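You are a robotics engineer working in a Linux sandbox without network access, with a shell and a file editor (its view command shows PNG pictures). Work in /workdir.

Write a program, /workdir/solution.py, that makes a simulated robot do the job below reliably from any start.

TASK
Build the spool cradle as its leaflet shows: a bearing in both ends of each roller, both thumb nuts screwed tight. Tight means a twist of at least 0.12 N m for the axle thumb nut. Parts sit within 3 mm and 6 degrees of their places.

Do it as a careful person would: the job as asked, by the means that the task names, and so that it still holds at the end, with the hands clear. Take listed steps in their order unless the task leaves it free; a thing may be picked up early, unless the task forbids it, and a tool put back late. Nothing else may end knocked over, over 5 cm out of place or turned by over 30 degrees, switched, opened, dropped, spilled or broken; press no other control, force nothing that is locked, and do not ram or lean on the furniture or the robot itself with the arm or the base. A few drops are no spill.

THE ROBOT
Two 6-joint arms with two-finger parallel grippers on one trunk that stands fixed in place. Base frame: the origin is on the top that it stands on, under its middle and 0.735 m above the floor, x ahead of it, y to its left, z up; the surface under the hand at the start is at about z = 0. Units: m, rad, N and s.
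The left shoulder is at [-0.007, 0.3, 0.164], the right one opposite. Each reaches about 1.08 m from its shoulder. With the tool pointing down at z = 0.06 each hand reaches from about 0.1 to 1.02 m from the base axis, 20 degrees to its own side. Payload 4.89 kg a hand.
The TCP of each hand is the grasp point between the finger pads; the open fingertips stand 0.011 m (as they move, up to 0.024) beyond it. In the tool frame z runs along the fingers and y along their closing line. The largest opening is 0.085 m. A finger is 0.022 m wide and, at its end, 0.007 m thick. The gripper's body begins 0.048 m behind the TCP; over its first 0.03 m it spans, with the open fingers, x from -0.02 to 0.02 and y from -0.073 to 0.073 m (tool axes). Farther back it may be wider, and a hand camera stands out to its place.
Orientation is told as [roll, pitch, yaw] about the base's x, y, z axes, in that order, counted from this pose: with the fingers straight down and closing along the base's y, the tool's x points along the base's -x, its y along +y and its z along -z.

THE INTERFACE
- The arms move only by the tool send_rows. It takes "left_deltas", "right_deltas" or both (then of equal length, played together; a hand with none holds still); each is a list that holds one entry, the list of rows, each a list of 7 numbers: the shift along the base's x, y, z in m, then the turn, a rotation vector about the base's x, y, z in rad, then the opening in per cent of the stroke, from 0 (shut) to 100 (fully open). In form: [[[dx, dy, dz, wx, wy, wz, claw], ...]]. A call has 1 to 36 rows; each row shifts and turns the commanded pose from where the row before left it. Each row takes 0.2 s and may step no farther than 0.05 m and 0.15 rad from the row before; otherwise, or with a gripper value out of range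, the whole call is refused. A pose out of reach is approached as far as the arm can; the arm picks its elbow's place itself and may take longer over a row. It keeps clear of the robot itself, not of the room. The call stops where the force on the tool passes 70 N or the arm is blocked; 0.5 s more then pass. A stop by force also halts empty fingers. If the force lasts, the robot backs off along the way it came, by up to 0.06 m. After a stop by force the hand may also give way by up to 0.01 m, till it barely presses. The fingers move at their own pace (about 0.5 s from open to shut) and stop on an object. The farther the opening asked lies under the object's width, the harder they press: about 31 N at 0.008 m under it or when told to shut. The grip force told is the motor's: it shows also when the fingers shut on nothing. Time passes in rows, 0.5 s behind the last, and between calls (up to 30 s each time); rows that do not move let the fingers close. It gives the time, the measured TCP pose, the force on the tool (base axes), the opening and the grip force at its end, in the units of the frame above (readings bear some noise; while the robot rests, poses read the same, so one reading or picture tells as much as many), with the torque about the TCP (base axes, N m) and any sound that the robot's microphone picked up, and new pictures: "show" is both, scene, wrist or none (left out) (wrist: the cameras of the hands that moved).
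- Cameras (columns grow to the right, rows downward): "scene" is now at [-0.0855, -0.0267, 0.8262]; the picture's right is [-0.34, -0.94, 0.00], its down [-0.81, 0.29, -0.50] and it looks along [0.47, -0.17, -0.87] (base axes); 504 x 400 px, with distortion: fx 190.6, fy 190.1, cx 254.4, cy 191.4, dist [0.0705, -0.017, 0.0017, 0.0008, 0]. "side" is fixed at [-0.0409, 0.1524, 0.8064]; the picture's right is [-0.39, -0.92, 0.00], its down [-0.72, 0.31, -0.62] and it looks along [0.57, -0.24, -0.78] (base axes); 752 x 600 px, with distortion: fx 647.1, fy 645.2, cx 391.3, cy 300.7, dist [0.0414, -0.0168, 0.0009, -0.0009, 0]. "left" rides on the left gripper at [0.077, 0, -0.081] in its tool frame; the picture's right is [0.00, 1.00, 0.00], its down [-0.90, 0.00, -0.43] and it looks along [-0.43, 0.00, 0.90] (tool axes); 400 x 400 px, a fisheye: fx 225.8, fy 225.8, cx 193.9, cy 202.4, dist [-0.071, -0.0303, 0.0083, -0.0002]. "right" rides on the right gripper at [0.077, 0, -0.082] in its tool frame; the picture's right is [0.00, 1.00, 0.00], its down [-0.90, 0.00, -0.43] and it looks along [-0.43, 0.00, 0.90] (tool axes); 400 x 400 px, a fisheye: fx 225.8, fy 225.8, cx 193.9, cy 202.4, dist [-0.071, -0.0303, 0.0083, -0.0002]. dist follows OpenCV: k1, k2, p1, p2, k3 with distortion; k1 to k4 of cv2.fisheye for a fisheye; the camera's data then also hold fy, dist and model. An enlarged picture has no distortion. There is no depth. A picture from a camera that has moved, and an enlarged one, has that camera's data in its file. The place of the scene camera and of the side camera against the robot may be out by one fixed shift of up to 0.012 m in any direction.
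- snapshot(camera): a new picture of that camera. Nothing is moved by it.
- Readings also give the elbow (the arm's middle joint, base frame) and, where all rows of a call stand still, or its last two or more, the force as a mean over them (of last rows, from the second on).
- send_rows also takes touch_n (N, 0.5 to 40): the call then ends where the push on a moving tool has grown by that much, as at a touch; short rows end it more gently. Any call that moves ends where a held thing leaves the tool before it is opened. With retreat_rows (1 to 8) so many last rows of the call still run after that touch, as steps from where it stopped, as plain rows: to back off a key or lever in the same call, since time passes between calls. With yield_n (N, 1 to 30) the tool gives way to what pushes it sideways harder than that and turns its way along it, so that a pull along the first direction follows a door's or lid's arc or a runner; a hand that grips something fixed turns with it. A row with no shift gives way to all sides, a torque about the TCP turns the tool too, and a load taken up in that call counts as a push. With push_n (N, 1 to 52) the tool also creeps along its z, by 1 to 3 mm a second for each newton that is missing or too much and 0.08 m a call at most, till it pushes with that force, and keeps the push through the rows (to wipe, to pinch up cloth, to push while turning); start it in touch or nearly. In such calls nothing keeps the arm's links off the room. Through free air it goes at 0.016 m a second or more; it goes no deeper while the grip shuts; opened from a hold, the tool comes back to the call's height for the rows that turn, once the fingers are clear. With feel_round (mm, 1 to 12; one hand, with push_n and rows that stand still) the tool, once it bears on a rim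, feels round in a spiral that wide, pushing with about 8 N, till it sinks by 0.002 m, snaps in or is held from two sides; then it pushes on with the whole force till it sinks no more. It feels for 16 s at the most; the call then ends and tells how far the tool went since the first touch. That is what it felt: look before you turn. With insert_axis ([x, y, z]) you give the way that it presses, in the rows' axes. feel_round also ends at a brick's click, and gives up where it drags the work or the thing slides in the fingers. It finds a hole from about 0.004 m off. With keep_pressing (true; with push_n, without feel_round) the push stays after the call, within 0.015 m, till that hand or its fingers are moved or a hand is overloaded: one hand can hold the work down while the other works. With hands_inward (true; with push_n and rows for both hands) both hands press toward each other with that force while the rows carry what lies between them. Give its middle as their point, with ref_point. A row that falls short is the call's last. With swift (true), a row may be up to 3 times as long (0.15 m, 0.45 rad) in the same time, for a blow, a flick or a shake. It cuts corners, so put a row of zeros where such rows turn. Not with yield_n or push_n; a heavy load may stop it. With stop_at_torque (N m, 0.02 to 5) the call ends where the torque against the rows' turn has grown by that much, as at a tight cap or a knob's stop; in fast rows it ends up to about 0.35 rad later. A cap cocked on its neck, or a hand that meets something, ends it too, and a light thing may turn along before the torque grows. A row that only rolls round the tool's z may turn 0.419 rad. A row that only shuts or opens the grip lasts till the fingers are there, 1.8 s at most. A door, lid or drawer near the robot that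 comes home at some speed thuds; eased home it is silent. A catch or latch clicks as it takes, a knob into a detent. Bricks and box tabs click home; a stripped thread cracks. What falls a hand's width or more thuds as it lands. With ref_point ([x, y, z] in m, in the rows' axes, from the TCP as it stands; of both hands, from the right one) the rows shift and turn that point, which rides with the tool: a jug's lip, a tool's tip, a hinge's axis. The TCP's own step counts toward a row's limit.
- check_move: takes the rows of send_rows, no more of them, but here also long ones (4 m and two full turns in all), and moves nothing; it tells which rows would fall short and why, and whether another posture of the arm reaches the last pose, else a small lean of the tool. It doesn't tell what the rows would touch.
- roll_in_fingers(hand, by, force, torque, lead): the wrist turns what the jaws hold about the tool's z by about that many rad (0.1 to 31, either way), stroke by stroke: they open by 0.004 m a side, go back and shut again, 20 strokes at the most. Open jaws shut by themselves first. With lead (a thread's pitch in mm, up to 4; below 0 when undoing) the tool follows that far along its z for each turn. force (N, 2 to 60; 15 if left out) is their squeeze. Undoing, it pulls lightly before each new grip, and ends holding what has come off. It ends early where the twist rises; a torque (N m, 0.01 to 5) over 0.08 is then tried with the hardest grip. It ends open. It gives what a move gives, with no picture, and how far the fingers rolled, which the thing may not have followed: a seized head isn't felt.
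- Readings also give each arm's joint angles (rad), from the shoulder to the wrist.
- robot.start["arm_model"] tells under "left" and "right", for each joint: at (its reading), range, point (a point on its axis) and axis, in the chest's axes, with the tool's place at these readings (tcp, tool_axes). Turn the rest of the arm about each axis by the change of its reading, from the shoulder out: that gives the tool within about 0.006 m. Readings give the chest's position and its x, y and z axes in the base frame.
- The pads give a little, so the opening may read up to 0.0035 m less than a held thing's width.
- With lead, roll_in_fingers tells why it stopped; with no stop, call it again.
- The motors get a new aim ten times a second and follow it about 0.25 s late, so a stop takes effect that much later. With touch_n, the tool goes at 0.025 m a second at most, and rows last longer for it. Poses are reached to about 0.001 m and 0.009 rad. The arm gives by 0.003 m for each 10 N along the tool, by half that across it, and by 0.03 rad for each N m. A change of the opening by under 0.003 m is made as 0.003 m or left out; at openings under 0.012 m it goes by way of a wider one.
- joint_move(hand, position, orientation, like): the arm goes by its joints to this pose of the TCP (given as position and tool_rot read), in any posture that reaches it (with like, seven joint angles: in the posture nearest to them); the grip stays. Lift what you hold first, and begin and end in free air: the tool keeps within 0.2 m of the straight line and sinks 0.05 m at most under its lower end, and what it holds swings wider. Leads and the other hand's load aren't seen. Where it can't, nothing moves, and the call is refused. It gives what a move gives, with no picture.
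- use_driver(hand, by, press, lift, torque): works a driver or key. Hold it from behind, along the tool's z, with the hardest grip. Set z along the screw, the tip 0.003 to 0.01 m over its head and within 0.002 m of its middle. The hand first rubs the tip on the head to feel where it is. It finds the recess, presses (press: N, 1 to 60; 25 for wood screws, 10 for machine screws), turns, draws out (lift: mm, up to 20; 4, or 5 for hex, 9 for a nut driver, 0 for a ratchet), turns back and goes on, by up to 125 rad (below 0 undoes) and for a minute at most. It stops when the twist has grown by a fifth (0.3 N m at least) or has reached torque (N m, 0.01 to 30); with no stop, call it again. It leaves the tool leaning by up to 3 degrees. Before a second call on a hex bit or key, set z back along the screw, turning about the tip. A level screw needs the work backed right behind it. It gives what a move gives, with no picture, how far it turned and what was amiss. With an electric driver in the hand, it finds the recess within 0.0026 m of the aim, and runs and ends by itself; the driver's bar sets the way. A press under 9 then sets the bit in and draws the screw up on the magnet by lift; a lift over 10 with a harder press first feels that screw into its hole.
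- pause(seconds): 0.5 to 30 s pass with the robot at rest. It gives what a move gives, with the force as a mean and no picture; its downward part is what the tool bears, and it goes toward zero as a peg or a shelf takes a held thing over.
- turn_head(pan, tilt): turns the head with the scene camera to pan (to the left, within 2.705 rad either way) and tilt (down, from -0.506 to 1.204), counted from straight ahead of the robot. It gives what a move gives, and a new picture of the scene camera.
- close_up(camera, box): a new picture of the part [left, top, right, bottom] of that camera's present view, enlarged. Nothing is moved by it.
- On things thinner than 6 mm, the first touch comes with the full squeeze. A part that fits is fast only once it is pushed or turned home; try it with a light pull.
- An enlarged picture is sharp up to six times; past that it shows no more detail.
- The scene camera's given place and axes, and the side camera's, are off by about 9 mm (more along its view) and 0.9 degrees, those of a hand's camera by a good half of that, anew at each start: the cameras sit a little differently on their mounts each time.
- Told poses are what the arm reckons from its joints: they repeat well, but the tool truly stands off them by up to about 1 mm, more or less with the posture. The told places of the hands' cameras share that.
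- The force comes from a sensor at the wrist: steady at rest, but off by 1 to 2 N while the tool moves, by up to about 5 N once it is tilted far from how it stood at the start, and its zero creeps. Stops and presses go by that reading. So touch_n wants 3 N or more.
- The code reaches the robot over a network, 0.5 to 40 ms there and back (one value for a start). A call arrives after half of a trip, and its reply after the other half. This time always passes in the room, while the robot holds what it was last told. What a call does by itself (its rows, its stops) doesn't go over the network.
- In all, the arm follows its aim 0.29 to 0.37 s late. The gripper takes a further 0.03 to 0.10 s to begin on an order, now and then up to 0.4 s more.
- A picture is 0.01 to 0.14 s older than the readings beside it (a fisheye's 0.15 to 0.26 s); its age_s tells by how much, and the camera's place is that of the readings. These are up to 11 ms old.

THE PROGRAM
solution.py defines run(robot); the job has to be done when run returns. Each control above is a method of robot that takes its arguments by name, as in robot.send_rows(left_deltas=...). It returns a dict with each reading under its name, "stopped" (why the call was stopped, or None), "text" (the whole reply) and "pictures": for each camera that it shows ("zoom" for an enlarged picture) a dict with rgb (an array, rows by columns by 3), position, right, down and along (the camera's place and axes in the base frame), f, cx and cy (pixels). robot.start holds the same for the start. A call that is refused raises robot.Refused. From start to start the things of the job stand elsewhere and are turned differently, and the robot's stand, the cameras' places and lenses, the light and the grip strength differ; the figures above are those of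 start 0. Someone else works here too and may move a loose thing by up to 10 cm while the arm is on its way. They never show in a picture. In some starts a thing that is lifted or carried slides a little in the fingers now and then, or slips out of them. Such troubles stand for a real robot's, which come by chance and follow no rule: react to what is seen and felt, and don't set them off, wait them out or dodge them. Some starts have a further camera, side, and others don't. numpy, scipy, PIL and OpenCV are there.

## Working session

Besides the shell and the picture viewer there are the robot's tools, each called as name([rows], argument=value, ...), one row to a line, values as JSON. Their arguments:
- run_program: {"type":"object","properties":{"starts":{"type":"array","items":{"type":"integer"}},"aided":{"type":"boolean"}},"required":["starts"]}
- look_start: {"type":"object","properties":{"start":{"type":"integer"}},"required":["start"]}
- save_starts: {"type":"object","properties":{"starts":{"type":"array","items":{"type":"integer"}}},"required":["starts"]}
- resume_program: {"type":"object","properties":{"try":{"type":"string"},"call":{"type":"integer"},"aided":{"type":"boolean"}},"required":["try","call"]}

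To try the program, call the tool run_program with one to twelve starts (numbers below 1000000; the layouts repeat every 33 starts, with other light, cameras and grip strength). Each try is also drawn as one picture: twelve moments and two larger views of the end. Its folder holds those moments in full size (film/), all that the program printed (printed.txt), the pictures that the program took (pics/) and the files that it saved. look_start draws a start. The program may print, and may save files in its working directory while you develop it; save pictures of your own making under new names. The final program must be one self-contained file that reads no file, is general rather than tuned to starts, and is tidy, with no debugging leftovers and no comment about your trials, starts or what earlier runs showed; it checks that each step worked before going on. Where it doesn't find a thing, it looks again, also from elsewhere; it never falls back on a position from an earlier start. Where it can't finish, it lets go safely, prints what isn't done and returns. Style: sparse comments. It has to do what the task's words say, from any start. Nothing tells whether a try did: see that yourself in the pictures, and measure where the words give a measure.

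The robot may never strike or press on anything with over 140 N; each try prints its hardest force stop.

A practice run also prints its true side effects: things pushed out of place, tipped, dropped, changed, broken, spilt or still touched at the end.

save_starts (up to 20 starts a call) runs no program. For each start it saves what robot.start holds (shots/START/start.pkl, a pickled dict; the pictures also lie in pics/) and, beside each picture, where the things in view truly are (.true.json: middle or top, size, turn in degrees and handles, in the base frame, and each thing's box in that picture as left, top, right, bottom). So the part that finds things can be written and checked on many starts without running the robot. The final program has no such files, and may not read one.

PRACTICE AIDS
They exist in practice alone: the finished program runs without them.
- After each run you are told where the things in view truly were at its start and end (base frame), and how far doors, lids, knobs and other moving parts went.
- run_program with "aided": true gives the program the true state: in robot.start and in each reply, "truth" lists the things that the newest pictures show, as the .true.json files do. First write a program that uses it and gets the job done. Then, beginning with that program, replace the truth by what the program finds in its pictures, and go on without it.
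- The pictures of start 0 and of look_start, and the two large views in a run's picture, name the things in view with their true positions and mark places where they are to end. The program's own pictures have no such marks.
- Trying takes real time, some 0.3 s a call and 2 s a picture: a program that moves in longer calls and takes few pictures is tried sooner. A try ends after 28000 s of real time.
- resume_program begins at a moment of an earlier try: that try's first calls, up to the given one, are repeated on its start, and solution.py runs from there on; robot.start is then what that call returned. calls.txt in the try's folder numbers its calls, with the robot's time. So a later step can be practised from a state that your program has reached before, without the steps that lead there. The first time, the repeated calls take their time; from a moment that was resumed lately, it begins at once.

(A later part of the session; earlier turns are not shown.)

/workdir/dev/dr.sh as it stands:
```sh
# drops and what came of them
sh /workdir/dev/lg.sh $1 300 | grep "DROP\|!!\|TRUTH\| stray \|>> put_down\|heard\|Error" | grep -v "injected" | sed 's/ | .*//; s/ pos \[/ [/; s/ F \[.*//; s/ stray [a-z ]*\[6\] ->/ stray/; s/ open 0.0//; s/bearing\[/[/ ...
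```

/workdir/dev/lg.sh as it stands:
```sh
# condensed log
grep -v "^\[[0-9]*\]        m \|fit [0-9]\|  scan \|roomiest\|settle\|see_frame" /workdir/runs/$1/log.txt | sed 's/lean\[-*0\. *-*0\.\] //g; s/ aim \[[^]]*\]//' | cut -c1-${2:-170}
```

run_program(starts=[71,74,75,76,69,73], aided=true)

```text
start 71: the program ran to its end; ended at 1632 s after 984 calls; force stops 0; side effects: none; picture: runs/041_start71/film.png
truly, at the start (base frame, m): cradle frame middle [0.326, -0.176, 0.055], turned 170.0 degrees; sealed roller bearing middle [0.646, 0.008, 0.015], turned 152.0 degrees; sealed roller bearing middle [0.609, 0.028, 0.015], turned 152.0 degrees; sealed roller bearing middle [0.627, -0.029, 0.015], turned 152.0 degrees; sealed roller bearing middle [0.59, -0.009, 0.015], turned 152.0 degrees; flanged roller middle [0.511, -0.191, 0.036], turned 161.0 degrees; axle spacer middle [0.265, 0.054, 0.004], turned 109.0 degrees; brace bar middle [0.601, -0.078, 0.051], turned 152.0 degrees; flanged roller middle [0.251, -0.094, 0.036], turned 35.0 degrees; axle spacer middle [0.166, 0.035, 0.004], turned -111.0 degrees; brace bar middle [0.563, -0.059, 0.051], turned 152.0 degrees; cradle cheek middle [0.42, -0.005, 0.004], turned 21.0 degrees; axle thumb nut middle [0.247, -0.005, 0.007], turned 15.0 degrees; axle thumb nut middle [0.176, -0.1, 0.007], turned -13.0 degrees; spool cradle leaflet middle [0.427, -0.42, 0.133], turned 164.0 degrees; bearing rack middle [0.605, -0.025, 0.011], turned 152.0 degrees
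truly, at the end (base frame, m): cradle frame middle [0.325, -0.175, 0.055], turned 168.0 degrees; sealed roller bearing middle [0.126, -0.164, 0.01], turned -150.0 degrees; sealed roller bearing middle [0.366, -0.194, 0.015], turned 117.0 degrees; sealed roller bearing middle [0.28, -0.175, 0.015], turned -166.0 degrees; sealed roller bearing middle [0.28, -0.175, 0.08], turned -42.0 degrees; flanged roller middle [0.28, -0.176, 0.047], turned 99.0 degrees; axle spacer middle [0.265, 0.054, 0.004], turned 109.0 degrees; brace bar middle [0.343, -0.163, 0.054], turned -141.0 degrees; flanged roller middle [0.366, -0.194, 0.047], turned 64.0 degrees; axle spacer middle [0.166, 0.035, 0.004], turned -111.0 degrees; brace bar middle [0.314, -0.157, 0.054], turned -36.0 degrees; cradle cheek middle [0.427, -0.013, 0.004], turned 21.0 degrees; axle thumb nut middle [0.247, -0.005, 0.007], turned 15.0 degrees; axle thumb nut middle [0.176, -0.1, 0.007], turned -13.0 degrees; spool cradle leaflet middle [0.427, -0.42, 0.133], turned 164.0 degrees; bearing rack middle [0.607, -0.025, 0.011], turned 153.0 degrees
Stopped: there is no room to take the fallen bearing
Not fitted: bearing, spacer, spacer, cheek, thumb nut, thumb nut

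start 74: the program ran to its end; ended at 1401 s after 739 calls; force stops 0; side effects: none; picture: runs/041_start74/film.png
truly, at the start (base frame, m): cradle frame middle [0.499, -0.093, 0.055], turned 105.0 degrees; sealed roller bearing middle [0.7, -0.062, 0.015], turned 147.0 degrees; sealed roller bearing middle [0.665, -0.039, 0.015], turned 147.0 degrees; sealed roller bearing middle [0.677, -0.097, 0.015], turned 147.0 degrees; sealed roller bearing middle [0.642, -0.074, 0.015], turned 147.0 degrees; flanged roller middle [0.241, -0.126, 0.036], turned -41.0 degrees; axle spacer middle [0.56, 0.055, 0.004], turned 169.0 degrees; brace bar middle [0.647, -0.144, 0.051], turned 147.0 degrees; flanged roller middle [0.207, 0.002, 0.036], turned -98.0 degrees; axle spacer middle [0.483, 0.073, 0.004], turned 143.0 degrees; brace bar middle [0.612, -0.121, 0.051], turned 147.0 degrees; cradle cheek middle [0.37, -0.033, 0.004], turned -104.0 degrees; axle thumb nut middle [0.232, -0.201, 0.007], turned -105.0 degrees; axle thumb nut middle [0.342, 0.106, 0.007], turned -172.0 degrees; spool cradle leaflet middle [0.535, -0.357, 0.133], turned -168.0 degrees; bearing rack middle [0.656, -0.091, 0.011], turned 147.0 degrees
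truly, at the end (base frame, m): cradle frame middle [0.503, -0.095, 0.055], turned 103.0 degrees; sealed roller bearing middle [0.483, -0.055, 0.08], turned 149.0 degrees; sealed roller bearing middle [0.504, -0.14, 0.015], turned 84.0 degrees; sealed roller bearing middle [0.504, -0.141, 0.08], turned 81.0 degrees; sealed roller bearing middle [0.483, -0.055, 0.015], turned 173.0 degrees; flanged roller middle [0.483, -0.055, 0.047], turned 8.0 degrees; axle spacer middle [0.503, -0.14, 0.087], turned 177.0 degrees; brace bar middle [0.514, -0.077, 0.054], turned -171.0 degrees; flanged roller middle [0.504, -0.14, 0.047], turned -105.0 degrees; axle spacer middle [0.483, -0.055, 0.087], turned 160.0 degrees; brace bar middle [0.521, -0.106, 0.054], turned 131.0 degrees; cradle cheek middle [0.503, -0.095, 0.095], turned 103.0 degrees; axle thumb nut middle [0.483, -0.055, 0.107], turned -113.0 degrees; axle thumb nut middle [0.504, -0.14, 0.107], turned 173.0 degrees; spool cradle leaflet middle [0.535, -0.357, 0.133], turned -168.0 degrees; bearing rack middle [0.656, -0.091, 0.011], turned 147.0 degrees
The spool cradle is built.

start 75: the program ran to its end; ended at 1761 s after 1005 calls; force stops 0; side effects: none; picture: runs/041_start75/film.png
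truly, at the start (base frame, m): cradle frame middle [0.4, -0.108, 0.055], turned 1.0 degrees; sealed roller bearing middle [0.604, -0.02, 0.015], turned -159.0 degrees; sealed roller bearing middle [0.564, -0.035, 0.015], turned -159.0 degrees; sealed roller bearing middle [0.619, -0.059, 0.015], turned -159.0 degrees; sealed roller bearing middle [0.58, -0.074, 0.015], turned -159.0 degrees; flanged roller middle [0.316, -0.237, 0.036], turned 76.0 degrees; axle spacer middle [0.473, -0.031, 0.004], turned -78.0 degrees; brace bar middle [0.639, -0.111, 0.051], turned -159.0 degrees; flanged roller middle [0.188, -0.23, 0.036], turned -79.0 degrees; axle spacer middle [0.168, 0.04, 0.004], turned 3.0 degrees; brace bar middle [0.6, -0.126, 0.051], turned -159.0 degrees; cradle cheek middle [0.359, 0.004, 0.004], turned -178.0 degrees; axle thumb nut middle [0.492, -0.213, 0.007], turned 44.0 degrees; axle thumb nut middle [0.251, -0.066, 0.007], turned -126.0 degrees; spool cradle leaflet middle [0.501, -0.397, 0.133], turned 178.0 degrees; bearing rack middle [0.602, -0.073, 0.011], turned -159.0 degrees
truly, at the end (base frame, m): cradle frame middle [0.403, -0.109, 0.055], turned 1.0 degrees; sealed roller bearing middle [0.447, -0.099, 0.08], turned 131.0 degrees; sealed roller bearing middle [0.23, -0.126, 0.01], turned 179.0 degrees; sealed roller bearing middle [0.359, -0.1, 0.015], turned -176.0 degrees; sealed roller bearing middle [0.447, -0.099, 0.014], turned 99.0 degrees; flanged roller middle [0.359, -0.1, 0.047], turned 116.0 degrees; axle spacer middle [0.473, -0.031, 0.004], turned -78.0 degrees; brace bar middle [0.388, -0.124, 0.054], turned -69.0 degrees; flanged roller middle [0.447, -0.099, 0.047], turned -117.0 degrees; axle spacer middle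 [0.168, 0.04, 0.004], turned 3.0 degrees; brace bar middle [0.418, -0.124, 0.054], turned -155.0 degrees; cradle cheek middle [0.36, 0.004, 0.004], turned -178.0 degrees; axle thumb nut middle [0.492, -0.213, 0.007], turned 44.0 degrees; axle thumb nut middle [0.251, -0.066, 0.007], turned -126.0 degrees; green grease pot middle [0.055, 0.085, 0.03], turned 90.0 degrees; yellow glue stick middle [0.0, 0.125, 0.044], turned 90.0 degrees
Stopped: no bearing is to be seen
Not fitted: bearing, spacer, spacer, cheek, thumb nut, thumb nut

start 76: the program ran to its end; ended at 1374 s after 731 calls; force stops 0; side effects: none; picture: runs/041_start76/film.png
truly, at the start (base frame, m): cradle frame middle [0.379, -0.089, 0.055], turned 0.0 degrees; sealed roller bearing middle [0.629, -0.074, 0.015], turned -166.0 degrees; sealed roller bearing middle [0.588, -0.085, 0.015], turned -166.0 degrees; sealed roller bearing middle [0.639, -0.115, 0.015], turned -166.0 degrees; sealed roller bearing middle [0.599, -0.125, 0.015], turned -166.0 degrees; flanged roller middle [0.418, -0.187, 0.036], turned 93.0 degrees; axle spacer middle [0.598, -0.007, 0.004], turned 141.0 degrees; brace bar middle [0.653, -0.169, 0.051], turned -166.0 degrees; flanged roller middle [0.184, -0.068, 0.036], turned 27.0 degrees; axle spacer middle [0.254, -0.036, 0.004], turned 34.0 degrees; brace bar middle [0.612, -0.18, 0.051], turned -166.0 degrees; cradle cheek middle [0.407, -0.006, 0.004], turned -178.0 degrees; axle thumb nut middle [0.301, -0.156, 0.007], turned -158.0 degrees; axle thumb nut middle [0.307, 0.05, 0.007], turned -92.0 degrees; spool cradle leaflet middle [0.458, -0.419, 0.133], turned -176.0 degrees; bearing rack middle [0.621, -0.127, 0.011], turned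 -166.0 degrees
truly, at the end (base frame, m): cradle frame middle [0.382, -0.082, 0.055], turned 3.0 degrees; sealed roller bearing middle [0.337, -0.075, 0.079], turned -170.0 degrees; sealed roller bearing middle [0.425, -0.07, 0.079], turned -156.0 degrees; sealed roller bearing middle [0.337, -0.075, 0.014], turned -126.0 degrees; sealed roller bearing middle [0.425, -0.07, 0.015], turned -163.0 degrees; flanged roller middle [0.425, -0.07, 0.047], turned 59.0 degrees; axle spacer middle [0.337, -0.075, 0.087], turned 180.0 degrees; brace bar middle [0.368, -0.098, 0.054], turned -31.0 degrees; flanged roller middle [0.337, -0.075, 0.047], turned 74.0 degrees; axle spacer middle [0.425, -0.07, 0.087], turned 7.0 degrees; brace bar middle [0.398, -0.097, 0.054], turned -155.0 degrees; cradle cheek middle [0.382, -0.083, 0.094], turned 3.0 degrees; axle thumb nut middle [0.337, -0.075, 0.107], turned -165.0 degrees; axle thumb nut middle [0.425, -0.07, 0.107], turned -76.0 degrees; bearing rack middle [0.621, -0.127, 0.011], turned -166.0 degrees; green grease pot middle [0.055, 0.085, 0.03], turned 90.0 degrees
The spool cradle is built.

start 69: the program ran to its end; ended at 1008 s after 564 calls; force stops 0; side effects: none; picture: runs/041_start69/film.png
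truly, at the start (base frame, m): cradle frame middle [0.48, -0.164, 0.055], turned -20.0 degrees; sealed roller bearing middle [0.678, 0.017, 0.015], turned 164.0 degrees; sealed roller bearing middle [0.637, 0.029, 0.015], turned 164.0 degrees; sealed roller bearing middle [0.666, -0.023, 0.015], turned 164.0 degrees; sealed roller bearing middle [0.625, -0.012, 0.015], turned 164.0 degrees; flanged roller middle [0.274, 0.006, 0.036], turned 23.0 degrees; axle spacer middle [0.271, -0.099, 0.004], turned 144.0 degrees; brace bar middle [0.65, -0.077, 0.051], turned 164.0 degrees; flanged roller middle [0.291, -0.2, 0.036], turned -150.0 degrees; axle spacer middle [0.349, -0.114, 0.004], turned 60.0 degrees; brace bar middle [0.61, -0.065, 0.051], turned 164.0 degrees; cradle cheek middle [0.482, 0.008, 0.004], turned 1.0 degrees; axle thumb nut middle [0.415, -0.074, 0.007], turned 85.0 degrees; axle thumb nut middle [0.159, 0.006, 0.007], turned 30.0 degrees; spool cradle leaflet middle [0.498, -0.403, 0.133], turned 172.0 degrees; bearing rack middle [0.644, -0.024, 0.011], turned 164.0 degrees
truly, at the end (base frame, m): cradle frame middle [0.497, -0.183, 0.055], turned -15.0 degrees; sealed roller bearing middle [0.457, -0.162, 0.065], turned 166.0 degrees; sealed roller bearing middle [0.458, -0.161, 0.058], turned -123.0 degrees; sealed roller bearing middle [0.542, -0.185, 0.015], turned -178.0 degrees; sealed roller bearing middle [0.571, -0.07, 0.004], turned 130.0 degrees; flanged roller middle [0.274, 0.006, 0.036], turned 23.0 degrees; axle spacer middle [0.271, -0.099, 0.004], turned 144.0 degrees; brace bar middle [0.479, -0.193, 0.054], turned -131.0 degrees; flanged roller middle [0.291, -0.2, 0.036], turned -150.0 degrees; axle spacer middle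 [0.349, -0.114, 0.004], turned 60.0 degrees; brace bar middle [0.508, -0.201, 0.054], turned 5.0 degrees; cradle cheek middle [0.482, 0.008, 0.004], turned 1.0 degrees; axle thumb nut middle [0.415, -0.074, 0.007], turned 85.0 degrees; axle thumb nut middle [0.159, 0.006, 0.007], turned 30.0 degrees; spool cradle leaflet middle [0.498, -0.403, 0.133], turned 172.0 degrees; bearing rack middle [0.644, -0.024, 0.011], turned 164.0 degrees
Stopped: the bearing did not go home
Not fitted: bearing, roller, roller, bearing, bearing, spacer, spacer, cheek, thumb nut, thumb nut

start 73: the program ran to its end; ended at 1576 s after 882 calls; force stops 0; side effects: none; picture: runs/041_start73/film.png
truly, at the start (base frame, m): cradle frame middle [0.421, -0.166, 0.055], turned 46.0 degrees; sealed roller bearing middle [0.655, 0.014, 0.015], turned -176.0 degrees; sealed roller bearing middle [0.613, 0.012, 0.015], turned -176.0 degrees; sealed roller bearing middle [0.658, -0.027, 0.015], turned -176.0 degrees; sealed roller bearing middle [0.616, -0.03, 0.015], turned -176.0 degrees; flanged roller middle [0.177, -0.176, 0.036], turned 151.0 degrees; axle spacer middle [0.274, -0.028, 0.004], turned -130.0 degrees; brace bar middle [0.662, -0.083, 0.051], turned -176.0 degrees; flanged roller middle [0.496, -0.054, 0.036], turned -115.0 degrees; axle spacer middle [0.341, 0.001, 0.004], turned 114.0 degrees; brace bar middle [0.62, -0.086, 0.051], turned -176.0 degrees; cradle cheek middle [0.504, 0.021, 0.004], turned -3.0 degrees; axle thumb nut middle [0.241, -0.164, 0.007], turned -163.0 degrees; axle thumb nut middle [0.345, -0.044, 0.007], turned -28.0 degrees; spool cradle leaflet middle [0.392, -0.406, 0.133], turned 163.0 degrees; bearing rack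 middle [0.637, -0.036, 0.011], turned -176.0 degrees
truly, at the end (base frame, m): 
Stopped: no thumb nut is to be seen
Not fitted: thumb nut
```

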